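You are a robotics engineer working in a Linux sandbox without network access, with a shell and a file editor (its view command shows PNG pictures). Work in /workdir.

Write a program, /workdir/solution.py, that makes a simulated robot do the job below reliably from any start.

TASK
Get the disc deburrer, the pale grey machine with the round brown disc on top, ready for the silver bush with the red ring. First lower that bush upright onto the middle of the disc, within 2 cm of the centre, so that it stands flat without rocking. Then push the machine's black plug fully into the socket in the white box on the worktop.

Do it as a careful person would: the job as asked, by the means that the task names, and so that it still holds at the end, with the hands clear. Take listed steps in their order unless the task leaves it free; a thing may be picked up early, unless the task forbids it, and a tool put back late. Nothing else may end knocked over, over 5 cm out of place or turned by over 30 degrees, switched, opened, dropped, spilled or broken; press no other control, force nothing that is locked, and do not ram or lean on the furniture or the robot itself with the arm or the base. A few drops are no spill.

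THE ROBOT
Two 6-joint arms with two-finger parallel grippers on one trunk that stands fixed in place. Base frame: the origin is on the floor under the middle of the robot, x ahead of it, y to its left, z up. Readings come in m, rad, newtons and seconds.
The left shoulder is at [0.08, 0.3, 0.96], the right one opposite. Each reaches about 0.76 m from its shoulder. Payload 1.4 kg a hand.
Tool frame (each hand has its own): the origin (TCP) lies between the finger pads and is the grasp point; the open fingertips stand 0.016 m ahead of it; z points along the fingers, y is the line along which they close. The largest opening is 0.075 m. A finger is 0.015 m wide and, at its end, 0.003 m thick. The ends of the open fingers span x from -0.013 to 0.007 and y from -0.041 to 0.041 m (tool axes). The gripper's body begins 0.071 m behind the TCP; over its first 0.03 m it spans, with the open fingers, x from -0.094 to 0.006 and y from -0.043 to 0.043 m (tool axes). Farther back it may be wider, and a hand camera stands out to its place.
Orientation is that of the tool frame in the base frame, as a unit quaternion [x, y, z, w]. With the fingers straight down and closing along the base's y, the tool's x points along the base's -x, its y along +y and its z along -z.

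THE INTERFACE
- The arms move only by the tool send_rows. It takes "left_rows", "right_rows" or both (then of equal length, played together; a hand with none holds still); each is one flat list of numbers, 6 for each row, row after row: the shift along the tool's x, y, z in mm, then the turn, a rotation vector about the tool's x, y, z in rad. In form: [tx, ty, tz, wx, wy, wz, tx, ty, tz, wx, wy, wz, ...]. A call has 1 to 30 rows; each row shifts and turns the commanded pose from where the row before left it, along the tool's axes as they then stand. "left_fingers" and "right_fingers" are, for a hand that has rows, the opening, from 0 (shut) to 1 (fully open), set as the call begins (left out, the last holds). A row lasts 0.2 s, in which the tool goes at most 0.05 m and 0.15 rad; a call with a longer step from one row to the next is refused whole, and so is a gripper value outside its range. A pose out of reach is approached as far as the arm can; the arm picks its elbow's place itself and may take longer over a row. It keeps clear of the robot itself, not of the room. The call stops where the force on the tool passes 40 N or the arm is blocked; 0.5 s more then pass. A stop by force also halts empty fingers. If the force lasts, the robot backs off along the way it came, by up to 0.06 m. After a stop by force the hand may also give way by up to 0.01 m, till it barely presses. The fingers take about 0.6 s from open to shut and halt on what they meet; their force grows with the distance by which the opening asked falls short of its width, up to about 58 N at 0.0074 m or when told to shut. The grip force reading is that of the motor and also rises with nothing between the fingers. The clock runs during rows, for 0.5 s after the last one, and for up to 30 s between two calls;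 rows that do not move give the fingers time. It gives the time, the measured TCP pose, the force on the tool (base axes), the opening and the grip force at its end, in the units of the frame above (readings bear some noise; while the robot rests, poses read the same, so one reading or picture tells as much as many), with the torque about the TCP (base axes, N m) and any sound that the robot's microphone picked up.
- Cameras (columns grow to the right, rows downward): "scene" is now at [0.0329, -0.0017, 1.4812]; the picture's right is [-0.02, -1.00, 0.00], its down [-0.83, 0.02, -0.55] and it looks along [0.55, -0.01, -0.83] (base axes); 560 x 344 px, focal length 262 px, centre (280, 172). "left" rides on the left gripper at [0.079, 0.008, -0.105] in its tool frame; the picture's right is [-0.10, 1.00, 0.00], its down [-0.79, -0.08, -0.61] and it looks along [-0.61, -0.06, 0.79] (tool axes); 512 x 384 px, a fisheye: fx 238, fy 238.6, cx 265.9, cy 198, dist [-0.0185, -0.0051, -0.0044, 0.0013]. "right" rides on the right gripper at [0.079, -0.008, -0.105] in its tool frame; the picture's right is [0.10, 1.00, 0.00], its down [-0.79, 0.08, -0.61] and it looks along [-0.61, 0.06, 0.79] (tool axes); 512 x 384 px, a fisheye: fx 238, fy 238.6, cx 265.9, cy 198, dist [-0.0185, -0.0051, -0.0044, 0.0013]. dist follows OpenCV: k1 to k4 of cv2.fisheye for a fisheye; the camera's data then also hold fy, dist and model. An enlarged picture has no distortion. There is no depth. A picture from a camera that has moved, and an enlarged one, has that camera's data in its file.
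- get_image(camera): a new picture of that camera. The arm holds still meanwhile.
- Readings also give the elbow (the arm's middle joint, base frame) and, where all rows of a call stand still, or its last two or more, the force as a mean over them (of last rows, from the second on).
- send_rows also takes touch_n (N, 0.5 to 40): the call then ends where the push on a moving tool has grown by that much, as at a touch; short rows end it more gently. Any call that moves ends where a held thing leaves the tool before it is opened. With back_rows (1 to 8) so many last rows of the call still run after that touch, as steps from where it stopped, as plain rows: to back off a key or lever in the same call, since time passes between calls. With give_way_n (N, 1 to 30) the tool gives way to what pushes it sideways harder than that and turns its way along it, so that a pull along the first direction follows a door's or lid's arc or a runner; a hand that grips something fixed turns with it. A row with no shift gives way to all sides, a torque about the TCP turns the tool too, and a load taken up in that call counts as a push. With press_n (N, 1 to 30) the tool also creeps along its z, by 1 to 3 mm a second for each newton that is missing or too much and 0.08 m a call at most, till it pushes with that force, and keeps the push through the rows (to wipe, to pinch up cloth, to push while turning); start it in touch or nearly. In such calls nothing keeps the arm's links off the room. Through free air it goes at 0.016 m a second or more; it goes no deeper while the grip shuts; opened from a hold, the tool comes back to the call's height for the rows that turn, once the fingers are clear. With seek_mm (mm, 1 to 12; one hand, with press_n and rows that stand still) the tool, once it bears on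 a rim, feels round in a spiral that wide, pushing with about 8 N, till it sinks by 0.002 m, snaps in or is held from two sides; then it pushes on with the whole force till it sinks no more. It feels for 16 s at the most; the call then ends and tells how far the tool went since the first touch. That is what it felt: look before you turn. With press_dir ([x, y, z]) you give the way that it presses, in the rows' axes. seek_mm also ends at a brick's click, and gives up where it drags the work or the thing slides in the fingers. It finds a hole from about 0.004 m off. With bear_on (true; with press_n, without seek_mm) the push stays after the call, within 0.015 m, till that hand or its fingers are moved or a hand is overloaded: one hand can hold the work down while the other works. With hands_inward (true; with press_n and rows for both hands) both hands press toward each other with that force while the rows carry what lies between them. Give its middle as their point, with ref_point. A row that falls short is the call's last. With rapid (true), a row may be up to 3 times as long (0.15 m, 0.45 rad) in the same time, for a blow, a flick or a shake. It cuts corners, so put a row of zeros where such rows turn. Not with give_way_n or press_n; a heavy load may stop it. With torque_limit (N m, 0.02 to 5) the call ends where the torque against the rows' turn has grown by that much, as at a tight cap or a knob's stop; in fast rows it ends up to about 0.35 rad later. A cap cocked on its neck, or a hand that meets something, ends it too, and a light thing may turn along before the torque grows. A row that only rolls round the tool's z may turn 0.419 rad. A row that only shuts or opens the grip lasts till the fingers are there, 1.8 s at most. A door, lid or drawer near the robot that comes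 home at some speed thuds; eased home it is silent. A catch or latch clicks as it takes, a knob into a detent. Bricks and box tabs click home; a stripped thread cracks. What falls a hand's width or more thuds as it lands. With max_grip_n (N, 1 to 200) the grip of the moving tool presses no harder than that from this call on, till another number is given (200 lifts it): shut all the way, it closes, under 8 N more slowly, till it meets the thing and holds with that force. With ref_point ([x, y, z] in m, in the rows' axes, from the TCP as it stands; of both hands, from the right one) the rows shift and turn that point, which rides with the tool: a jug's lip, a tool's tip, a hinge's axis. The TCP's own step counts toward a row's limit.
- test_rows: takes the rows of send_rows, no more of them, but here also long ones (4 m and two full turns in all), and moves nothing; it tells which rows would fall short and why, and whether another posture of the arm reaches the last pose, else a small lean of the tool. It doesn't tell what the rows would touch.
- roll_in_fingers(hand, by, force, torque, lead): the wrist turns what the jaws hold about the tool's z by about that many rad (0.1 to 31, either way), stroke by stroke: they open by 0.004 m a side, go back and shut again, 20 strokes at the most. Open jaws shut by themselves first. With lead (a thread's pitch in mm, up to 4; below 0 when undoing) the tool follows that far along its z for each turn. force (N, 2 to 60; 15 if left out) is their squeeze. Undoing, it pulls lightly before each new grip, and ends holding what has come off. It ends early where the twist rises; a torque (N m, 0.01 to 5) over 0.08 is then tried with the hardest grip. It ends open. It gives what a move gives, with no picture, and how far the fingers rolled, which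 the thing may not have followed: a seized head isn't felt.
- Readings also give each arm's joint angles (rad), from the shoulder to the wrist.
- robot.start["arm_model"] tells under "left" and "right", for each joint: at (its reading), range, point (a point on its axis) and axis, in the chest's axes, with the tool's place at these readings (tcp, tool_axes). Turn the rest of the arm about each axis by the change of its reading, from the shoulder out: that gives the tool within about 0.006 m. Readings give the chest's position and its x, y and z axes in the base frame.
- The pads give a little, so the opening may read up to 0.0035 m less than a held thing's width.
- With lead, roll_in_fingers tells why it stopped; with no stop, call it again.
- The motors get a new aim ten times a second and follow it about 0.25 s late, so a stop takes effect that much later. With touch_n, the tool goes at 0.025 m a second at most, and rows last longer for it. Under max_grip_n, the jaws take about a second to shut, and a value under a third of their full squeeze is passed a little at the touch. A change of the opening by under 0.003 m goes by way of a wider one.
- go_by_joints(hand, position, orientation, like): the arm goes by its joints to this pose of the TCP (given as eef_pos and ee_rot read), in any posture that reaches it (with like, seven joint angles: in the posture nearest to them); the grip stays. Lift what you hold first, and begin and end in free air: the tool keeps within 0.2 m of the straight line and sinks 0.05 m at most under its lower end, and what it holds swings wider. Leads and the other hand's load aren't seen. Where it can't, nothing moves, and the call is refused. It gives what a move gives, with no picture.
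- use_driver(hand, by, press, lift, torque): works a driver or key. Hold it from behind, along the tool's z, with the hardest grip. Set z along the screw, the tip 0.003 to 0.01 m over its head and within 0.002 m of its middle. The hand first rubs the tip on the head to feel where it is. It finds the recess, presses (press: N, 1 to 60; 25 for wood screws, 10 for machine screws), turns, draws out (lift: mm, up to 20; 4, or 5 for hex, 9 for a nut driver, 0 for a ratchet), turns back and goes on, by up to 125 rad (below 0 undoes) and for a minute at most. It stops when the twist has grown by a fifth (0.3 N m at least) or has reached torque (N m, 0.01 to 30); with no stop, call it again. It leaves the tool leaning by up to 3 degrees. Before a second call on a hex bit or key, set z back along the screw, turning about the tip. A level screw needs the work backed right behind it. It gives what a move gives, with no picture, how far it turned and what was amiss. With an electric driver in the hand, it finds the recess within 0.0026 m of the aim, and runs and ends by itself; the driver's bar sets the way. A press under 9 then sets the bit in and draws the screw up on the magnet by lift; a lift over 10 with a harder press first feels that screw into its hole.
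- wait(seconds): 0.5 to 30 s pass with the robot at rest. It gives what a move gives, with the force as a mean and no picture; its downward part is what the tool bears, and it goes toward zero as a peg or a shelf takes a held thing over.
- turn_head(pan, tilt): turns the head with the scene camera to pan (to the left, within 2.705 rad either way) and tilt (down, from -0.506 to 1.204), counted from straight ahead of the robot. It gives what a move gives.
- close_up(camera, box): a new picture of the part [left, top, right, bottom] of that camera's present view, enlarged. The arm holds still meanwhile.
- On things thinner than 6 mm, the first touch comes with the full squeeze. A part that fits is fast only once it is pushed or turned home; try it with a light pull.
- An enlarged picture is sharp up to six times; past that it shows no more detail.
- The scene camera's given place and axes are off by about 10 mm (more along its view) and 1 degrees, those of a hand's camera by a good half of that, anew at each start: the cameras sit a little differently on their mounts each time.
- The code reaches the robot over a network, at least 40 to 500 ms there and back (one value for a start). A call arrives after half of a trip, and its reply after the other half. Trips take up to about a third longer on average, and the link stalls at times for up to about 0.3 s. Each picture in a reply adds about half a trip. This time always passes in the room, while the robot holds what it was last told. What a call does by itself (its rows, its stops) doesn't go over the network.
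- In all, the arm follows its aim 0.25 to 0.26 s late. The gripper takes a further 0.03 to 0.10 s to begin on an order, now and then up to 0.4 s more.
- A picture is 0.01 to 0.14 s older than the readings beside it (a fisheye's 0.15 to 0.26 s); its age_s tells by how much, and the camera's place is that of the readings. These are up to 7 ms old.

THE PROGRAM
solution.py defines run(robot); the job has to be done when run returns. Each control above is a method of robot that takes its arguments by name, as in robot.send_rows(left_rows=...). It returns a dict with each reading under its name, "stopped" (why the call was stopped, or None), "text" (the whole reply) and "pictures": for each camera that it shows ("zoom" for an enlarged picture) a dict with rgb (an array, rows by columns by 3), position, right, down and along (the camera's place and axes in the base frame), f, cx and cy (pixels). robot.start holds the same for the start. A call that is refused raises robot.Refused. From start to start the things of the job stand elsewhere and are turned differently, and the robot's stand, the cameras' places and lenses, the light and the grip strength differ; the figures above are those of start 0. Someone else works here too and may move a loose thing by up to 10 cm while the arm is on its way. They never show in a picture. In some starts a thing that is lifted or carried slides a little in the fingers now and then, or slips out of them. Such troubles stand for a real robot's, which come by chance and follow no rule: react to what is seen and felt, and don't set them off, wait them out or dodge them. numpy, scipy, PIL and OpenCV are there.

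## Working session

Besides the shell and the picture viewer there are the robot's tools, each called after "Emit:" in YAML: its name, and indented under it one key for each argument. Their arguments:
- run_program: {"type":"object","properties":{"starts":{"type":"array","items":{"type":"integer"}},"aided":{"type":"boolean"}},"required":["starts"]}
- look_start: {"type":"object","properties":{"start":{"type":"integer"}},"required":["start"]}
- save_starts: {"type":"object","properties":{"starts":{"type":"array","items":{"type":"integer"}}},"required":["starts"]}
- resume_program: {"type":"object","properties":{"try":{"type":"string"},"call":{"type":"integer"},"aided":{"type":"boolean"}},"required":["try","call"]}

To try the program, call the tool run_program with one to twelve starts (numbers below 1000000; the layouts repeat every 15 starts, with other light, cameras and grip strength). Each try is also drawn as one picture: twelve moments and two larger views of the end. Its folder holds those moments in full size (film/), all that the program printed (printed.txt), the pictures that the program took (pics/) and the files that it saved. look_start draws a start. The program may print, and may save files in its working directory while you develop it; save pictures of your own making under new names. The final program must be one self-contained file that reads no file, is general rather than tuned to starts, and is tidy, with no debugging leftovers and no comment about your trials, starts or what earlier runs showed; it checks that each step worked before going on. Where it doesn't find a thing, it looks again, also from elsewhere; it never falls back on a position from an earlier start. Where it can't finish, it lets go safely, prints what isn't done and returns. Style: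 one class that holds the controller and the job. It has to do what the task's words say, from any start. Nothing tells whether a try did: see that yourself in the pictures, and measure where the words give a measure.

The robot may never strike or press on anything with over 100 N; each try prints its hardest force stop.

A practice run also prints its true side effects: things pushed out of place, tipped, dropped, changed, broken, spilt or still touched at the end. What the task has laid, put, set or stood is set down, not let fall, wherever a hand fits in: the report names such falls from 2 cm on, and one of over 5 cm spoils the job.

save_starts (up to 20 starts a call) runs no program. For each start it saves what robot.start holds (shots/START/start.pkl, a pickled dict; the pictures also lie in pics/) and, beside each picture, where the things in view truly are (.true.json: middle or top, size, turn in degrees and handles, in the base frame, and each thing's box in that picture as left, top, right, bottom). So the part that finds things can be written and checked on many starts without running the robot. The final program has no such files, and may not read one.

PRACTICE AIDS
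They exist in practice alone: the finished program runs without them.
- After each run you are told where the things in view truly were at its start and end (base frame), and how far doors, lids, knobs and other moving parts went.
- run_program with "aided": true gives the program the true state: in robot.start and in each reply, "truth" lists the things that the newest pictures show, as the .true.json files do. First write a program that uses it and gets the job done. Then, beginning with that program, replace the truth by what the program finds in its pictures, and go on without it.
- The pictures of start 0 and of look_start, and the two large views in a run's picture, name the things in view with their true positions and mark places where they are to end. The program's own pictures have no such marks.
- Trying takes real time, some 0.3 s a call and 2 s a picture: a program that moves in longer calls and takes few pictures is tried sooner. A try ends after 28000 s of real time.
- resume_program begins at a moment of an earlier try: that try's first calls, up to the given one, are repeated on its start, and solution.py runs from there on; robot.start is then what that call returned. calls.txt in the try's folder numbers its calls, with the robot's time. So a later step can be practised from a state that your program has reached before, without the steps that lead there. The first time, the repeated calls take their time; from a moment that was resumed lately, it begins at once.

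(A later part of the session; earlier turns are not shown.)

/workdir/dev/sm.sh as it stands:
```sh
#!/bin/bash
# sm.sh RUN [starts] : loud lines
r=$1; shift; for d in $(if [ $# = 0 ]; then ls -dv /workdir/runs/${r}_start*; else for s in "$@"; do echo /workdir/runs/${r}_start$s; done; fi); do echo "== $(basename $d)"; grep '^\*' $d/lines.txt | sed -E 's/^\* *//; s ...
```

Emit:
run_program:
  starts: [14,5,8]
  aided: true

```text
start 14: the program ran to its end; ended at 367 s after 175 calls; force stops 0; side effects: none; picture: runs/073_start14/film.png
truly, at the start (base frame, m): red-ringed short bush middle [0.5, 0.163, 0.899], turned 71.0 degrees; abrasive disc middle [0.547, 0.0, 0.961], turned to 0.0 degrees (shut 0.0, open 360.0); disc deburrer plug middle [0.594, -0.179, 0.891], turned -77.0 degrees; socket middle [0.507, -0.147, 0.898], turned 90.0 degrees; disc deburrer cord middle [0.583, -0.143, 0.89]; suction head middle [0.545, -0.53, 0.89], turned 90.0 degrees; vent button middle [0.545, -0.53, 0.922], slid to -0.0 (shut 0.0, open 0.003); reject bin middle [0.59, 0.26, 0.915], turned 90.0 degrees; machined bush middle [0.75, -0.142, 0.902], turned 90.0 degrees; finished part carrier middle [0.75, -0.11, 0.876], turned 90.0 degrees; square cover plate middle [0.826, -0.31, 0.871], turned 86.0 degrees; square cover plate middle [0.828, -0.415, 0.871], turned 91.0 degrees; black nest plate middle [0.449, -0.737, 0.8], turned 90.0 degrees; machined bush middle [0.818, -0.142, 0.902], turned 90.0 degrees
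truly, at the end (base frame, m): red-ringed short bush middle [0.5, 0.163, 0.899], turned 71.0 degrees; abrasive disc middle [0.547, 0.0, 0.961], turned to 0.0 degrees (shut 0.0, open 360.0); disc deburrer plug middle [0.507, -0.147, 0.912], turned 90.0 degrees; socket middle [0.507, -0.147, 0.898], turned 90.0 degrees; reject bin middle [0.59, 0.26, 0.915], turned 90.0 degrees; vent button middle [0.545, -0.53, 0.922], slid to -0.0 (shut 0.0, open 0.003); disc deburrer cord middle [0.575, -0.134, 0.903]; suction head middle [0.545, -0.53, 0.89], turned 90.0 degrees; machined bush middle [0.75, -0.142, 0.902], turned 90.0 degrees; finished part carrier middle [0.75, -0.11, 0.876], turned 90.0 degrees
truly, parts that move: abrasive disc turns from 0 (shut) to 360 (open) degrees: 0 at the start, 0 to 0 on the way, 0 at the end; vent button slides from 0 (shut) to 3 (open) mm: -0 at the start, -0 to -0 on the way, -0 at the end

start 5: the program ran to its end; ended at 1062 s after 389 calls; force stops 0; side effects: none; picture: runs/073_start5/film.png
truly, at the start (base frame, m): red-ringed short bush middle [0.561, 0.119, 0.899], turned -80.0 degrees; abrasive disc middle [0.647, 0.0, 0.961], turned to 0.0 degrees (shut 0.0, open 360.0); disc deburrer plug middle [0.688, -0.166, 0.891], turned -129.0 degrees; socket middle [0.607, -0.147, 0.898], turned 90.0 degrees; reject bin middle [0.69, 0.26, 0.915], turned 90.0 degrees; disc deburrer cord middle [0.665, -0.113, 0.901]; suction head middle [0.645, -0.53, 0.89], turned 90.0 degrees; vent button middle [0.645, -0.53, 0.922], slid to -0.0 (shut 0.0, open 0.003)
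truly, at the end (base frame, m): red-ringed short bush middle [0.561, 0.119, 0.899], turned -80.0 degrees; abrasive disc middle [0.647, 0.0, 0.961], turned to 0.0 degrees (shut 0.0, open 360.0); disc deburrer plug middle [0.607, -0.147, 0.912], turned 90.0 degrees; socket middle [0.607, -0.147, 0.898], turned 90.0 degrees; reject bin middle [0.69, 0.26, 0.915], turned 90.0 degrees; disc deburrer cord middle [0.674, -0.12, 0.911]; vent button middle [0.645, -0.53, 0.922], slid to -0.0 (shut 0.0, open 0.003); suction head middle [0.645, -0.53, 0.89], turned 90.0 degrees
truly, parts that move: abrasive disc turns from 0 (shut) to 360 (open) degrees: 0 at the start, 0 to 0 on the way, 0 at the end; vent button slides from 0 (shut) to 3 (open) mm: -0 at the start, -0 to -0 on the way, -0 at the end

start 8: the program ran to its end; ended at 554 s after 209 calls; force stops 0; side effects: none; picture: runs/073_start8/film.png
truly, at the start (base frame, m): red-ringed short bush middle [0.485, 0.13, 0.899], turned 33.0 degrees; abrasive disc middle [0.547, 0.0, 0.961], turned to 0.0 degrees (shut 0.0, open 360.0); disc deburrer plug middle [0.592, -0.152, 0.892], turned -133.0 degrees; socket middle [0.507, -0.147, 0.898], turned 90.0 degrees; disc deburrer cord middle [0.59, -0.129, 0.891]; suction head middle [0.545, -0.53, 0.89], turned 90.0 degrees; vent button middle [0.545, -0.53, 0.922], slid to -0.0 (shut 0.0, open 0.003); reject bin middle [0.59, 0.26, 0.915], turned 90.0 degrees; machined bush middle [0.75, -0.142, 0.902], turned 90.0 degrees; finished part carrier middle [0.75, -0.11, 0.876], turned 90.0 degrees; square cover plate middle [0.826, -0.31, 0.871], turned 86.0 degrees; square cover plate middle [0.828, -0.415, 0.871], turned 91.0 degrees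; machined bush middle [0.818, -0.142, 0.902], turned 90.0 degrees
truly, at the end (base frame, m): red-ringed short bush middle [0.485, 0.13, 0.899], turned 33.0 degrees; abrasive disc middle [0.547, 0.0, 0.961], turned to 0.0 degrees (shut 0.0, open 360.0); disc deburrer plug middle [0.507, -0.147, 0.912], turned 90.0 degrees; socket middle [0.507, -0.147, 0.898], turned 90.0 degrees; reject bin middle [0.59, 0.26, 0.915], turned 90.0 degrees; disc deburrer cord middle [0.578, -0.134, 0.9]; vent button middle [0.545, -0.53, 0.922], slid to -0.0 (shut 0.0, open 0.003); suction head middle [0.545, -0.53, 0.89], turned 90.0 degrees; machined bush middle [0.75, -0.142, 0.902], turned 90.0 degrees; finished part carrier middle [0.75, -0.11, 0.876], turned 90.0 degrees
truly, parts that move: abrasive disc turns from 0 (shut) to 360 (open) degrees: 0 at the start, 0 to 0 on the way, 0 at the end; vent button slides from 0 (shut) to 3 (open) mm: -0 at the start, -0 to -0 on the way, -0 at the end
```

```bash
cd /workdir/dev; W=140 bash sm.sh 073
```

```text
== 073_start5
17 plan e 140 kind (221, 0) lean 45 yaw 0 roll 0 az 2 open 72 slant 0 cost 5.16 [2.9 -3.3 11.4]
25 plan e 141 kind (221, 0) lean 45 yaw -0 roll 0 az 3 open 72 slant 0 cost 4.99 [2.9 -3.3 11.4]
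39 short [2.6 0.2 7.9] T [81 -19 -18] yaw -129 tilt 1
42 open T [81 -19 -18] yaw -129 tilt 1
51 sunk -0 T [81 -19 -18] yaw -129 tilt 1
51 plan e 140 kind (228, 0) lean 45 yaw 0 roll 0 az 9 open 72 slant 0 cost 5.75 [3.7 -3.3 16.8]
58 plan e 140 kind (228, 0) lean 45 yaw 0 roll 0 az 9 open 72 slant 0 cost 5.56 [3.7 -3.3 16.8]
70 at [1.2 0.3 -0 ] T [81 -19 -18] yaw -129 tilt 1
73 width 52.6 for 53 T [80 -18 -17] yaw -128 tilt 0
78 seating 125.13 resting 0.11
91 stand T [78 -66 -35] yaw -156 tilt 1
92 open T [81 -62 -37] yaw -147 tilt 8
101 sunk 0 T [81 -62 -37] yaw -147 tilt 8
101 plan e 122 kind (0, -32) lean 35 yaw -18 roll 10 az 98 open 69 slant 0.7 cost 6.20 [2.3 5.9 3.7]
108 plan e 123 kind (0, -32) lean 35 yaw -18 roll 5 az 99 open 70 slant 0.6 cost 5.80 [2.3 5.9 3.7]
123 at [0.3 0.1 1.7] T [81 -62 -37] yaw -147 tilt 8
126 width 42.7 for 42.7 T [79 -62 -37] yaw -157 tilt 13
131 seating 7.40 resting 0.12
144 stand T [77 -62 -37] yaw -155 tilt 4
145 open T [78 -63 -37] yaw -148 tilt 10
153 sunk 0 T [78 -63 -37] yaw -148 tilt 10
153 plan e 120 kind (0, -32) lean 35 yaw -18 roll 5 az 97 open 70 slant 0.6 cost 6.41 [2.3 5.9 3.7]
160 plan e 121 kind (0, -32) lean 35 yaw -18 roll 5 az 97 open 70 slant 0.6 cost 5.97 [3.8 5.4 6 ]
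172 at [0.9 -0.2 -0.3] T [78 -63 -37] yaw -148 tilt 10
175 width 42.5 for 42.7 T [78 -63 -38] yaw -159 tilt 17
180 seating 4.14 resting 0.33
204 aimed [-0.2 -0.7 5.2] T [-3 -2 27] yaw 91 tilt 12
213 pushed 10 [-9 -5.7 -0.3] sunk 0 T [-11 -6 21] yaw 91 tilt 9
237 stand T [75 -63 -33] yaw -155 tilt 5
238 open T [73 -66 -43] yaw -169 tilt 29
247 sunk 0 T [73 -66 -44] yaw -169 tilt 29
247 plan e 102 kind (-48, 0) lean 30 yaw 0 roll 10 az 54 open 75 slant 0.6 cost 8.62 [3.1 2.8 15.8]
255 plan e 102 kind (-48, 0) lean 30 yaw 0 roll 10 az 54 open 75 slant 0.6 cost 8.86 [2.4 2.1 18.1]
267 at [0.8 0.4 0.8] T [73 -66 -44] yaw -169 tilt 29
270 width 54.1 for 53 T [72 -66 -43] yaw -170 tilt 29
275 seating 5.55 resting 0.73
287 right False the held thing left the tool; the commanded pose is no []
295 open T [-22 -25 21] yaw 124 tilt 12
307 sunk 0 T [-20 -25 21] yaw 124 tilt 11
307 plan e 33 kind (0, 0) lean 40 yaw 0 roll 0 az 34 open 54 slant 0 cost 0.76 [-0 11.2 7.9]
313 plan e 34 kind (0, 0) lean 45 yaw -0 roll 0 az 34 open 54 slant 0 cost 0.69 [-0 6.4 6.3]
324 at [0.3 -0.7 0.1] T [-20 -25 21] yaw 124 tilt 11
327 width 35.2 for 35.4 T [-20 -25 21] yaw 124 tilt 11
332 seating 0.06 resting 10.48
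354 aimed [0.7 -0.5 2.8] T [1 -1 25] yaw 89 tilt 1
362 pushed 10 [0 -0.2 -11.7] sunk 11.7 T [0 0 10] yaw 89 tilt 1
363 open T [-1 0 10] yaw 90 tilt 3
369 sunk 12.2 T [-1 0 10] yaw 90 tilt 3
377 tip [-1.5 1.1 27.5] T [-1 0 9] yaw 90 tilt 2
378 right False the arm was blocked ['heard: snap']
378 pressed [-7.4, -3.3, -0.5] [5.6 2.5 26.1] T [0 0 3] yaw 90 tilt 0
380 open T [0 0 3] yaw 90 tilt 0
386 sunk 19 T [0 0 3] yaw 90 tilt 0
386 DONE T [0 0 3] yaw 90 tilt 0
== 073_start8
16 plan e 136 kind (-53, 0) lean 45 yaw -0 roll 5 az 83 open 71 slant 0 cost 3.01 [4 3 15.7]
22 plan e 137 kind (0, 0) lean -0 yaw -6 roll 15 az 131 open 60 slant 0.2 cost 2.93 [-0 21 8]
30 plan e 138 kind (-53, 0) lean 55 yaw 0 roll 5 az 85 open 68 slant 0.1 cost 4.19 [5.1 3.9 13.3]
38 plan e 136 kind (-53, 0) lean 45 yaw 0 roll 5 az 84 open 68 slant 0 cost 3.00 [5.1 3.8 14.3]
52 at [2.2 -0.3 1.6] T [85 -5 -17] yaw -133 tilt 5
55 width 52.5 for 52.8 T [77 -4 -17] yaw -133 tilt 2
56 right False the held thing left the tool; the commanded pose is n []
62 open T [81 -7 -15] yaw -134 tilt 2
70 sunk -0 T [81 -7 -15] yaw -134 tilt 2
70 plan e 135 kind (0, 0) lean 5 yaw -6 roll 10 az 129 open 62 slant 0.1 cost 2.23 [-0 6.8 10.4]
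77 plan e 137 kind (0, 0) lean 5 yaw -6 roll 15 az 130 open 60 slant 0.3 cost 2.75 [-0 6.8 10.4]
93 at [-3 -0.9 4.5] T [83 -7 -15] yaw -133 tilt 2
96 width 36.2 for 35.4 T [77 -9 -16] yaw -140 tilt 9
101 seating 0.04 resting 0.35
102 right False the held thing left the tool; the commanded pose is no []
112 open T [82 -14 -16] yaw -134 tilt 6
120 sunk -0 T [82 -14 -16] yaw -134 tilt 6
120 plan e 135 kind (0, 0) lean -0 yaw -6 roll 5 az 129 open 60 slant 0.2 cost 2.15 [-0 21 10]
127 plan e 137 kind (0, 0) lean 5 yaw -12 roll 10 az 124 open 62 slant 0.3 cost 2.42 [-0 20.4 6.9]
143 at [0.3 0.8 1.3] T [80 -16 -17] yaw -129 tilt 10
146 width 37.8 for 35.4 T [78 -16 -16] yaw -135 tilt 14
151 seating 0.17 resting 0.09
174 aimed [-0 -0.4 4.9] T [1 -1 26] yaw 91 tilt 2
182 pushed 10 [-1.8 0.2 -6.7] sunk 8 T [0 0 14] yaw 90 tilt 1
183 open T [1 1 14] yaw 90 tilt 3
189 sunk 7.8 T [1 1 14] yaw 90 tilt 3
198 tip [-4 -1.8 26.4] T [0 0 8] yaw 90 tilt 2
199 right True None ['heard: snap']
199 pressed [-2.7, -1.0, 27.1] [-6.4 -1.6 10.4] T [0 0 3] yaw 90 tilt 0
201 open T [0 0 3] yaw 90 tilt 0
207 sunk 19.9 T [0 0 3] yaw 90 tilt 0
207 DONE T [0 0 3] yaw 90 tilt 0
== 073_start14
16 plan e 193 kind (180, 0) lean 25 yaw -6 roll 0 az 7 open 58 slant 0 cost 4.31 [0 12.6 8.8]
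22 plan e 193 kind (180, 0) lean 25 yaw -6 roll -0 az 8 open 58 slant 0 cost 4.09 [0 12.6 8.8]
34 at [0.9 0.7 4.8] T [87 -32 -18] yaw -77 tilt 7
37 width 35.3 for 35.4 T [94 -31 -15] yaw -82 tilt 11
42 seating 169.94 resting 0.41
57 stand T [73 -62 -35] yaw -154 tilt 3
58 open T [84 -66 -41] yaw -145 tilt 23
67 sunk 0 T [87 -67 -43] yaw -143 tilt 26
67 plan e 130 kind (0, 0) lean 5 yaw -12 roll 5 az 113 open 64 slant 0.3 cost 1.66 [-0 12.4 10.4]
73 plan e 130 kind (0, 0) lean 5 yaw -12 roll 5 az 114 open 64 slant 0.3 cost 1.55 [-0 12.4 10.4]
87 at [-0.5 0 -1.3] T [87 -67 -43] yaw -143 tilt 26
90 width 36 for 35.4 T [83 -66 -42] yaw -153 tilt 29
95 seating 0.47 resting 0.27
118 aimed [0.3 -0 5.9] T [6 -1 24] yaw 92 tilt 7
126 pushed 10 [6.4 3.4 -1.2] sunk -0 T [6 1 21] yaw 91 tilt 7
141 aimed [-4.8 -4.1 -0.2] T [-3 -6 22] yaw 91 tilt 5
149 pushed 10 [-3.3 1.6 -4.2] sunk 7.3 T [-2 0 17] yaw 91 tilt 5
150 open T [2 0 17] yaw 90 tilt 5
156 sunk 4.7 T [2 0 17] yaw 90 tilt 5
164 tip [-5.3 -0.8 26.3] T [0 0 8] yaw 90 tilt 2
165 right True None ['heard: snap']
165 pressed [0.4, -0.1, 27.1] [-7.4 -0.8 10.5] T [0 0 3] yaw 90 tilt 0
167 open T [0 0 3] yaw 90 tilt 0
173 sunk 19.7 T [0 0 3] yaw 90 tilt 0
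173 DONE T [0 0 3] yaw 90 tilt 0
```

```bash
cd /workdir/dev; mkdir -p old/v73; cp p?.py devtail.py old/v73; awk '$1>=95 && $1<=150' ../runs/073_start14/lines.txt | cut -c1-135 | sed -E 's/ +/ /g'; echo; awk '($1>=27 && $1<=39) || ($1>=180 && $1<=237)' ../runs/073_start5/lines.txt | cut -c1-135 | sed -E 's/ +/ /g'
```

```text
 95 237.8 plug lifted 0.71 0.66 w36 [ 73.5 -61.3 -15.4] yaw -153 tilt 31 TRUE [ 73. -63. -14.] yaw -154.0 tilt 28
 95 237.8 held [-3.2 0.4 2.8 -2.4 -2.9 -2.2] 0.0356
 103 259.2 settle right False 3 [-3.4 -0.8 -8.5 -0.6 1.7 0.1] lead [ -7.3 -14.9 17.7 -2.3 -0.5 -1.7]
 105 260.7 bearings right True 0.85 0.30 [ 1.7 -0.2 -1.3 0.6 -0.2 0.6]
 107 260.7 plug over 0.79 0.45 w28 [-3.8 -1.2 23.1] yaw 90 tilt 4 TRUE [-6. -1. 26.] yaw 90.0 tilt 1
 107 260.7 held [-0.6 0.3 -0.5 -0.4 1. 0.7] 0.0356
 109 265.3 settle right True 2 [-0.3 -0.3 1.4 -0.2 -0.2 0.1] lead [ -7.1 -12.5 15.2 -2.3 -0.4 -1.8]
 111 266.5 bearings right True 0.78 0.36 [ 0.1 -0.6 0.9 -0.5 -0.1 0. ]
 113 266.5 plug aim 0.80 0.54 w30 [-9.5 -0.9 34.5] yaw 89 tilt 6 TRUE [-3. -1. 30.] yaw 90.0 tilt 1
 113 266.5 held [ 5.3 0.6 -6.9 2.4 10.1 1.3] 0.0356
 118 276.4 settle right False 5 [ 0.3 -0. 2.9 -0. -0. 0.1] lead [ 1.9 -9.6 5.3 -1.8 -1.1 -1.6]
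 124 285.0 bearings right True 0.74 0.47 [-2.5 -1. 2.1 -0.1 -0.2 0.1]
 126 285.0 plug pushed 0.72 0.58 w28 [ 6.2 3.5 19.7] yaw 91 tilt 1 TRUE [ 6. 1. 21.] yaw 91.0 tilt 7
 126 285.0 held [-5.8 1.7 7.7 -0.1 -0.4 -0.4] 0.0356
 132 294.1 settle right True 4 [-0.1 0.8 -0.9 0.4 0. -0. ] lead [ -2.9 -12.1 16.5 -1.6 -1.2 -1.5]
 134 295.2 bearings right True 0.78 0.41 [-0.4 1.1 -2.5 0. -0.1 0.1]
 136 295.2 plug aim 0.70 0.57 w28 [-5.5 -0.4 24.2] yaw 90 tilt 0 TRUE [-4. -3. 25.] yaw 91.0 tilt 6
 136 295.2 held [ 0.9 -0.1 -1.8 -0. 0.1 0.2] 0.0356
 141 303.0 settle right False 5 [-0.8 -1.4 -3.1 -0.3 0.4 0.1] lead [ -1.7 -14.3 9.6 -2.5 -0.7 -2. ]
 147 311.5 bearings right True 0.76 0.38 [ 0.3 -0.7 1.8 -0. -0.2 0. ]
 149 311.5 plug pushed 0.70 0.58 w29 [-3.2 1.3 16.7] yaw 90 tilt 1 TRUE [-2. 0. 17.] yaw 91.0 tilt 5
 149 311.5 held [-0.1 -0.4 0.1 -0.2 -0.1 0.3] 0.0356

 29 103.5 settle right False 3 [ 0.9 -0.4 -7.1 0.1 0.5 -0.1] lead [-0.9 -0.9 12.3 0.5 -1.1 0.1]
 31 105.1 bearings right True 0.84 0.95 [-0.3 2.7 -0.2 0. -0.2 0.1]
 33 105.1 plug low 0.72 0.56 w39 [ 81.2 -18.1 -18.4] yaw -128 tilt 3 TRUE [ 81. -19. -18.] yaw -129.0 tilt 1
 35 116.1 settle right True 2 [0.2 0.3 3.7 0.1 0.4 0.1] lead [-0.7 -1.9 -3.4 -0.1 0.2 0. ]
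 39 122.4 settle right False 4 [ 2.6 0.2 7.9 0.3 -1. -0. ] lead [-0.4 -1.1 3.6 -0.2 -0.2 -0.1]
 180 536.3 plug lifted 0.67 0.66 w28 [ 48.5 -64.6 -20.5] yaw -163 tilt 14 TRUE [ 47. -64. -18.] yaw -159.0 tilt 16
 180 536.3 held [-2. 1.7 0.4 -2.3 -5.7 1.1] 0.0422
 187 566.1 settle right True 2 [ 0.4 2. -0.3 -0. 0.2 -0. ] lead [ 5.1 -11.9 24.3 -1.4 -4.7 -2.5]
 189 568.7 bearings right True 0.78 0.84 [-1.4 3.6 1.2 -0.5 0.1 0.6]
 191 568.7 plug over 0.60 0.62 w27 [-6.1 3.3 33.3] yaw 95 tilt 8 TRUE [-6. 3. 34.] yaw 94.0 tilt 10
 191 568.7 held [ 1.5 -1.5 0. -2.9 0.5 -1.4] 0.0422
 195 579.2 settle right True 4 [ 0.6 -0.9 0.7 -0.3 -0. 0.2] lead [ 3. -9.4 22. -1.4 -4.1 -2.3]
 197 580.9 bearings right True 0.78 0.74 [ 0. -0.4 -0.3 -0. 0.1 -0. ]
 199 580.9 plug aim 0.51 0.65 w19 [-3.4 -2.3 26.1] yaw 92 tilt 10 TRUE [-3. -3. 27.] yaw 91.0 tilt 12
 199 580.9 held [ 0.2 -0.1 -0.4 -0. 0.5 0.3] 0.0422
 204 592.8 settle right False 5 [-0.4 -0.6 2.1 -0.2 -0.3 0.1] lead [ 5.8 -5.2 14.4 -0.7 -3.4 -2. ]
 211 614.1 bearings right True 0.67 0.42 [ 0.5 -1. 1.9 -0. -0.2 -0.1]
 213 614.1 plug pushed 0.51 0.66 w20 [-11.7 -6. 20.4] yaw 91 tilt 7 TRUE [-11. -6. 21.] yaw 91.0 tilt 9
 213 614.1 held [ 0.5 -0.2 0.1 0.4 -0.2 0.3] 0.0422
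 219 628.6 settle right False 4 [-4.9 -4.7 1.3 -1.7 1.5 0.1] lead [ 32.6 18.1 10.1 7.1 -12.2 -2.7]
 221 630.4 bearings right True 0.79 0.70 [-1.5 -0.4 -0.8 -0.2 0.4 0.1]
 223 630.4 plug aim 0.47 0.66 w16 [-7.1 -2.2 26.2] yaw 92 tilt 9 TRUE [-4. -3. 27.] yaw 91.0 tilt 11
 232 660.9 settle right True 2 [ 0.6 -0.9 3.6 -0.1 -0.2 0. ] lead [ 0.1 4.2 -3.7 0.7 0.1 0.8]
 234 662.8 bearings right True 0.68 0.62 [ 1.5 -3.8 0.9 0.4 0.2 -0.9]
 236 662.8 plug ledge 0.67 0.66 w32 [ 75.9 -67.2 -21. ] yaw -157 tilt 3 TRUE [ 75. -67. -20.] yaw -156.0 tilt 3
 236 662.8 held [-1.2 1.6 -1. 0.6 2.5 1. ] 0.042
 237 668.1 settle right True 1 [ 0.7 -1.8 1.7 0.2 -0.1 -0.1] lead [-0.8 6. -1.7 0.5 0.2 1. ]
```

```bash
cd /workdir/dev; wc -l p?.py devtail.py; cat mk.sh; cat exp5.py exp_p.py; cat p1.py
```

```text
  260 p1.py
  271 p2.py
  172 p3.py
  272 p4.py
  172 p5.py
  341 p6.py
  102 devtail.py
 1590 total
#!/bin/bash
# usage: mk.sh < "def main(job)" : dev build
cd /workdir/dev; cat p1.py p2.py p3.py p4.py $(ls p5.py p6.py 2>/dev/null) devtail.py - > /workdir/solution.py; python3 -m py_compile /workdir/solution.py
def main(job):
    job.work()
def main(job):
    job.survey()
    job.boxes["bush"] = (job.machine @ pose(BUSH_HEIGHT / 2 * Z), (BARREL, BARREL, BUSH_HEIGHT / 2))
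    job.plug_up()
    job.park("right")
"""Stand the red-ringed bush on the deburrer's disc, then push the deburrer's plug into its socket."""
import itertools

import cv2
import numpy as np
from numpy.linalg import inv, norm
from scipy.linalg import block_diag
from scipy.spatial import ConvexHull
from scipy.spatial.transform import Rotation

X, Y, Z = np.eye(3)
DARK, BRIGHT, EITHER, LINE, RED = 1, -1, 0, 2, 3    # what an outline's inside is like; LINE is a thin dark line
NOTHING = dict(pose=None, score=0.0, shown=0.0, merits=0.0)


# ---------------------------------------------------------------- geometry (poses are 4 x 4; all of it broadcasts)

def unit(v):
    return v / (norm(v, axis=-1, keepdims=True) + 1e-12)


def turn(vector):
    return Rotation.from_rotvec(np.reshape(vector, (-1, 3))).as_matrix().reshape(np.shape(vector)[:-1] + (3, 3))


def about(axis, degrees):
    return turn(np.multiply.outer(np.radians(degrees), axis))


def pose(place, R=np.eye(3)):
    P = np.zeros(np.broadcast_shapes(np.shape(place)[:-1], R.shape[:-2]) + (4, 4))
    P[..., :3, :3], P[..., :3, 3], P[..., 3, 3] = R, place, 1
    return P


def at(P):
    return P[..., :3, 3]


def axes(P):
    return P[..., :3, :3]


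def apply(P, points):
    return points @ axes(P).swapaxes(-1, -2) + (at(P) if np.ndim(points) == 1 else at(P)[..., None, :])


def moved(P, shift, angle=np.zeros(3)):
    """P shifted, and turned about its own origin, both in base axes."""
    return pose(at(P) + shift, turn(angle) @ axes(P))


def twist(A, B):
    """The shift and the turn that take pose A to pose B."""
    R = axes(B) @ axes(A).swapaxes(-1, -2)
    angle = Rotation.from_matrix(R.reshape(-1, 3, 3)).as_rotvec().reshape(R.shape[:-1])
    return np.concatenate([at(B) - at(A), angle], -1)


def grid(*ranges):
    return np.stack(np.meshgrid(*ranges, indexing="ij"), -1).reshape(-1, len(ranges))


def cuboid(P, half):
    """The planes round a box: a point p is inside where planes @ (p, 1) < 0."""
    normals = np.vstack([axes(P).T, -axes(P).T])
    return np.c_[normals, -normals @ at(P) - np.tile(half, 2)]


def shades(planes, eye, points, margin=0.0):
    """Whether the solid inside these planes lies between the eye and the points."""
    a, b = [p @ planes[:, :3].T + planes[:, 3] - margin for p in (eye[..., None, :], points)]
    share = a / (a - b + 1e-12)
    near, far = np.where(a > b, share, -np.inf).max(-1), np.where(a < b, share, np.inf).min(-1)
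    return (near < far) & (near < 1) & (far > 0)


def spread(shift, degrees):
    """Standard deviations of a pose."""
    return np.r_[np.broadcast_to(shift, 3), np.radians(np.broadcast_to(degrees, 3))]


# ---------------------------------------------------------------- pictures

def camera(picture):
    rgb = cv2.GaussianBlur(picture["rgb"].astype(np.float32), (0, 0), 0.9)
    R = Rotation.from_matrix(np.array([picture[k] for k in ("right", "down", "along")]).T).as_matrix()
    return dict(pose=pose(picture["position"], R), f=picture["f"], centre=np.array([picture["cx"], picture["cy"]]),
                size=np.array(rgb.shape[1::-1]), rgb=rgb, grey=rgb.mean(2) + 12, screens=[], doubt=np.zeros((3, 3)),
                red=(rgb[..., 0] - rgb[..., 1:].max(2)) / (rgb[..., 0] + 25))


def project(cam, points):
    d = (points - at(cam["pose"])) @ axes(cam["pose"])
    return cam["centre"] + cam["f"] * d[..., :2] / np.maximum(d[..., 2:], 1e-3)


def ray(cam, uv):
    d = (uv - cam["centre"]) / cam["f"]
    return unit(np.concatenate([d, np.ones_like(d[..., :1])], -1)) @ axes(cam["pose"]).T


def on_level(cam, uv, z):
    d = ray(cam, uv)
    return at(cam["pose"]) + d * (z - cam["pose"][2, 3]) / d[..., 2:]


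def scale(cam, point):
    """Pixels to the metre at a point."""
    return cam["f"] / np.maximum((point - at(cam["pose"])) @ cam["pose"][:3, 2], 1e-3)


def sightline(cam, P):
    """The covariance of a place taken from one picture, which is unsure along the line of sight."""
    line = unit(at(P) - at(cam["pose"]))
    return 0.0008 ** 2 * np.eye(3) + 0.005 ** 2 * np.outer(line, line)


def within(cam, uv, margin=3):
    return ((uv > margin) & (uv < cam["size"] - 1 - margin)).all(-1)


def sample(image, uv):
    spots = np.resize(uv.astype(np.float32), (uv.size // 1024 + 1, 512, 2))
    values = cv2.remap(image, spots, None, cv2.INTER_LINEAR, borderMode=cv2.BORDER_REPLICATE)
    return values.reshape((-1,) + image.shape[2:])[:uv.size // 2].reshape(uv.shape[:-1] + image.shape[2:])


# ---------------------------------------------------------------- outlines
# An outline has one row for each point: place, tangent, outward direction, kind and weight, in the thing's frame.

def outline(points, tangent, outward, kind, weight=1.0):
    parts = [np.broadcast_to(v, points.shape) for v in (points, tangent, outward)]
    return np.concatenate(parts + [np.broadcast_to(v, points.shape[:-1])[..., None] for v in (kind, weight)], -1)


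def joined(*parts):
    lead = np.broadcast_shapes(*[p.shape[:-2] for p in parts])
    return np.concatenate([np.broadcast_to(p, lead + p.shape[-2:]) for p in parts], -2)


def circle(centre, radius, n, kind, axis=Z):
    out = about(axis, np.arange(n) * 360 / n) @ X
    return outline(centre + radius * out, np.cross(axis, out), out, kind)


def rod(eye, start, end, radius, n, kind):
    """The two flanks of a cylinder."""
    along = unit(end - start)
    side = unit(np.cross(along, start - eye))[..., None, :]
    return joined(*[outline(np.linspace(start, end, n) + radius * out, along, out, kind) for out in (side, -side)])


def block(eye, centre, half, radius, n, kind):
    """The silhouette of a box with rounded edges."""
    inner, parts = np.array(half) - radius, []
    for k, sa, sb in itertools.product(range(3), (1, -1), (1, -1)):
        e, a, b = np.roll(np.eye(3), -k, 0) * [[1], [sa], [sb]]
        middle, count = centre + inner * (a + b), max(2, round(n * inner[k] / inner.max()))
        flanks = rod(eye, middle - inner * e, middle + inner * e, radius, count, kind)
        flanks = np.where((flanks[..., :1, 6:9] @ (a + b) > 0)[..., None], flanks[..., :count, :], flanks[..., count:, :])
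        flanks[..., 10] = (flanks[..., 6:9] @ a >= 0) & (flanks[..., 6:9] @ b >= 0)
        parts.append(flanks)
    return joined(*parts)


def seen_as(cam, shape, P):
    """A thing's outline at pose P: points, pixels, pixel normals, their change with a shift, kinds and weights."""
    eye = at(cam["pose"])
    rows = shape(apply(inv(P), eye))
    points, R = apply(P, rows[..., :3]), axes(P).swapaxes(-1, -2)
    plane = np.cross(rows[..., 3:6] @ R, points - eye)
    plane *= np.sign((plane * (rows[..., 6:9] @ R)).sum(-1, keepdims=True) + 1e-15)
    normal = plane @ cam["pose"][:3, :2]
    gain = plane / (norm(normal, axis=-1, keepdims=True) + 1e-12) * scale(cam, points)[..., None]
    uv = project(cam, points)
    shown = within(cam, uv)
    for screen in cam["screens"]:
        shown &= ~shades(screen, eye, points, 0.0015)
    weight = rows[..., 10] * norm(plane, axis=-1) / norm(points - eye, axis=-1)
    return points, uv, unit(normal), gain, rows[..., 9], weight * shown, weight


def nearest_edges(cam, uv, normal, kind, reach, width, weak=0.015):
    """For each point, the way along its normal to the best edge of its kind, and that edge's strength (0 to 1)."""
    s = np.arange(-2 * (reach + width + 1), 2 * (reach + width + 1) + 1) / 2
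    spots = uv[:, None] + s[:, None] * normal[:, None]
    side = 1.5 * normal[:, None, ::-1] * (1, -1)
    grey, red = [sum(sample(cam[key], spots + k * side) for k in (-1, 0, 1)) / 3 for key in ("grey", "red")]
    level = np.where(kind[:, None] == RED, -red, grey / grey.mean(1, keepdims=True))
    slope = np.roll(level, -2, 1) - np.roll(level, 2, 1)
    left, right = np.roll(level, 2 * width, 1), np.roll(level, -2 * width, 1)
    dip = 1.5 * (np.minimum(left, right) - level)
    r = np.select([kind[:, None] == LINE, kind[:, None] == EITHER], [dip, np.abs(slope)], np.sign(kind)[:, None] * slope)
    before, after = np.roll(r, 1, 1), np.roll(r, -1, 1)
    peak = (r >= before) & (r > after) & (r > weak) & (np.abs(s) <= reach)
    merit = peak * r / (np.abs(r) + 4 * weak) * np.exp(-(s / reach) ** 2)
    best = np.arange(len(uv)), merit.argmax(1)
    a, b, c = before[best], r[best], after[best]
    way = s[best[1]] + np.clip(0.25 * (a - c) / np.minimum(a - 2 * b + c, -1e-9), -0.25, 0.25)
    return way, peak[best] * b / (np.abs(b) + 2 * weak)


def fit(cams, shape, P, sigma, reach=0.005, prior=None, swell=0.00005, slack=0.001):
    """Draw an outline onto the edges in some pictures, from pose P on, held to the prior pose by the deviations sigma.
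    In each picture, light and blur may swell the outline by about so much; slack scales how unsure the camera's place is."""
    holds = [block_diag(inv(sightline(cam, P) + cam["doubt"]) / slack ** 2, swell ** -2) for cam in cams]
    hold = block_diag(np.diag(sigma ** -2.0) if sigma.ndim == 1 else inv(sigma @ sigma.T), *holds)
    prior, own = P if prior is None else prior, np.zeros((len(cams), 4))
    for stage in np.linspace(0, 1, 7):
        rows, whole = [], 0
        for k, cam in enumerate(cams):
            pixels = scale(cam, at(P))
            span = int(np.ceil(max(1, reach * pixels / 2) ** (1 - stage) * 2))
            points, uv, normal, gain, kind, weight, unhidden = seen_as(cam, shape, moved(P, own[k, :3]))
            outer, use, whole = pixels * np.isin(kind, (EITHER, DARK))[:, None], weight > 0, whole + unhidden.sum()
            if use.sum() >= 8:
                J = np.hstack([gain, np.cross(points - at(P), gain), np.kron(np.eye(len(cams))[k], np.hstack([gain, outer]))])
                uv = uv + own[k, 3] * outer * normal
                way, strength = nearest_edges(cam, uv[use], normal[use], kind[use], span, max(2, round(0.0007 * pixels)))
                rows.append(np.c_[way, strength, weight[use], np.tile([k, span, pixels], (len(way), 1)), J[use]])
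        if not rows:
            return NOTHING
        (way, strength, weight, view, span, pixels), J = np.vstack(rows)[:, :6].T, np.vstack(rows)[:, 6:]
        x = np.zeros(len(hold))
        for width in np.geomspace(span, np.maximum(0.8, span / 5), 6):
            w = weight * strength / (1 + ((way - J @ x) / width) ** 2) ** 2 / np.maximum(1, span / 3) ** 2 / 2
            info = J.T @ (w[:, None] * J)
            x = np.linalg.solve(info + hold, J.T @ (w * way) + hold @ np.r_[twist(P, prior), -own.ravel()])
        P, own = moved(P, x[:3], x[3:6]), own + x[6:].reshape(-1, 4)
    met = strength * np.exp(-((way - J @ x) / np.maximum(1.5, 0.0005 * pixels)) ** 2)
    return dict(pose=P, score=np.average(met, weights=weight), shown=weight.sum() / whole, info=info[:6, :6],
                merits=np.bincount(view.astype(int), (met - 0.35) * weight, len(cams)), unsure=inv(info + hold)[:3, :3],
                shifts=own[:, :3], strain=own.ravel() @ hold[6:, 6:] @ own.ravel())


def merit(found):
    return np.sum(found["merits"])


def likeliest(cam, shape, poses, count, blur=0.0009, boost=1):
    """Of many poses, some unlike ones whose outlines run best along the picture's edges."""
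    pixels = np.median(scale(cam, at(poses)))
    soft = cv2.GaussianBlur(np.log(cam["grey"]), (0, 0), blur * pixels)
    slopes = np.dstack(np.gradient(soft)[::-1]) * blur * pixels
    scores = []
    for part in np.array_split(poses, len(poses) // 2000 + 1):
        _, uv, normal, _, kind, weight, _ = seen_as(cam, shape, part)
        slope = sample(slopes, uv)
        size = norm(slope, axis=-1)
        cosine = (slope * normal).sum(-1) / (size + 1e-9)
        met = np.where((np.abs(kind) == 1) & (kind * cosine < 0), 0, cosine ** 8) * size / (size + 0.04)
        scores.append(((met - 0.1) * weight).sum(-1))
    left, chosen = poses[np.argsort(-np.concatenate(scores) * boost)[:2000]], []
    while len(left) and len(chosen) < count:
        chosen.append(left[0])
        away = twist(left[0], left)
        along = away[:, :3] @ unit(at(left[0]) - at(cam["pose"]))
        left = left[norm(away / spread(0.0035, 18), axis=1) ** 2 - 0.9 * (along / 0.0035) ** 2 > 1]
    return chosen
```

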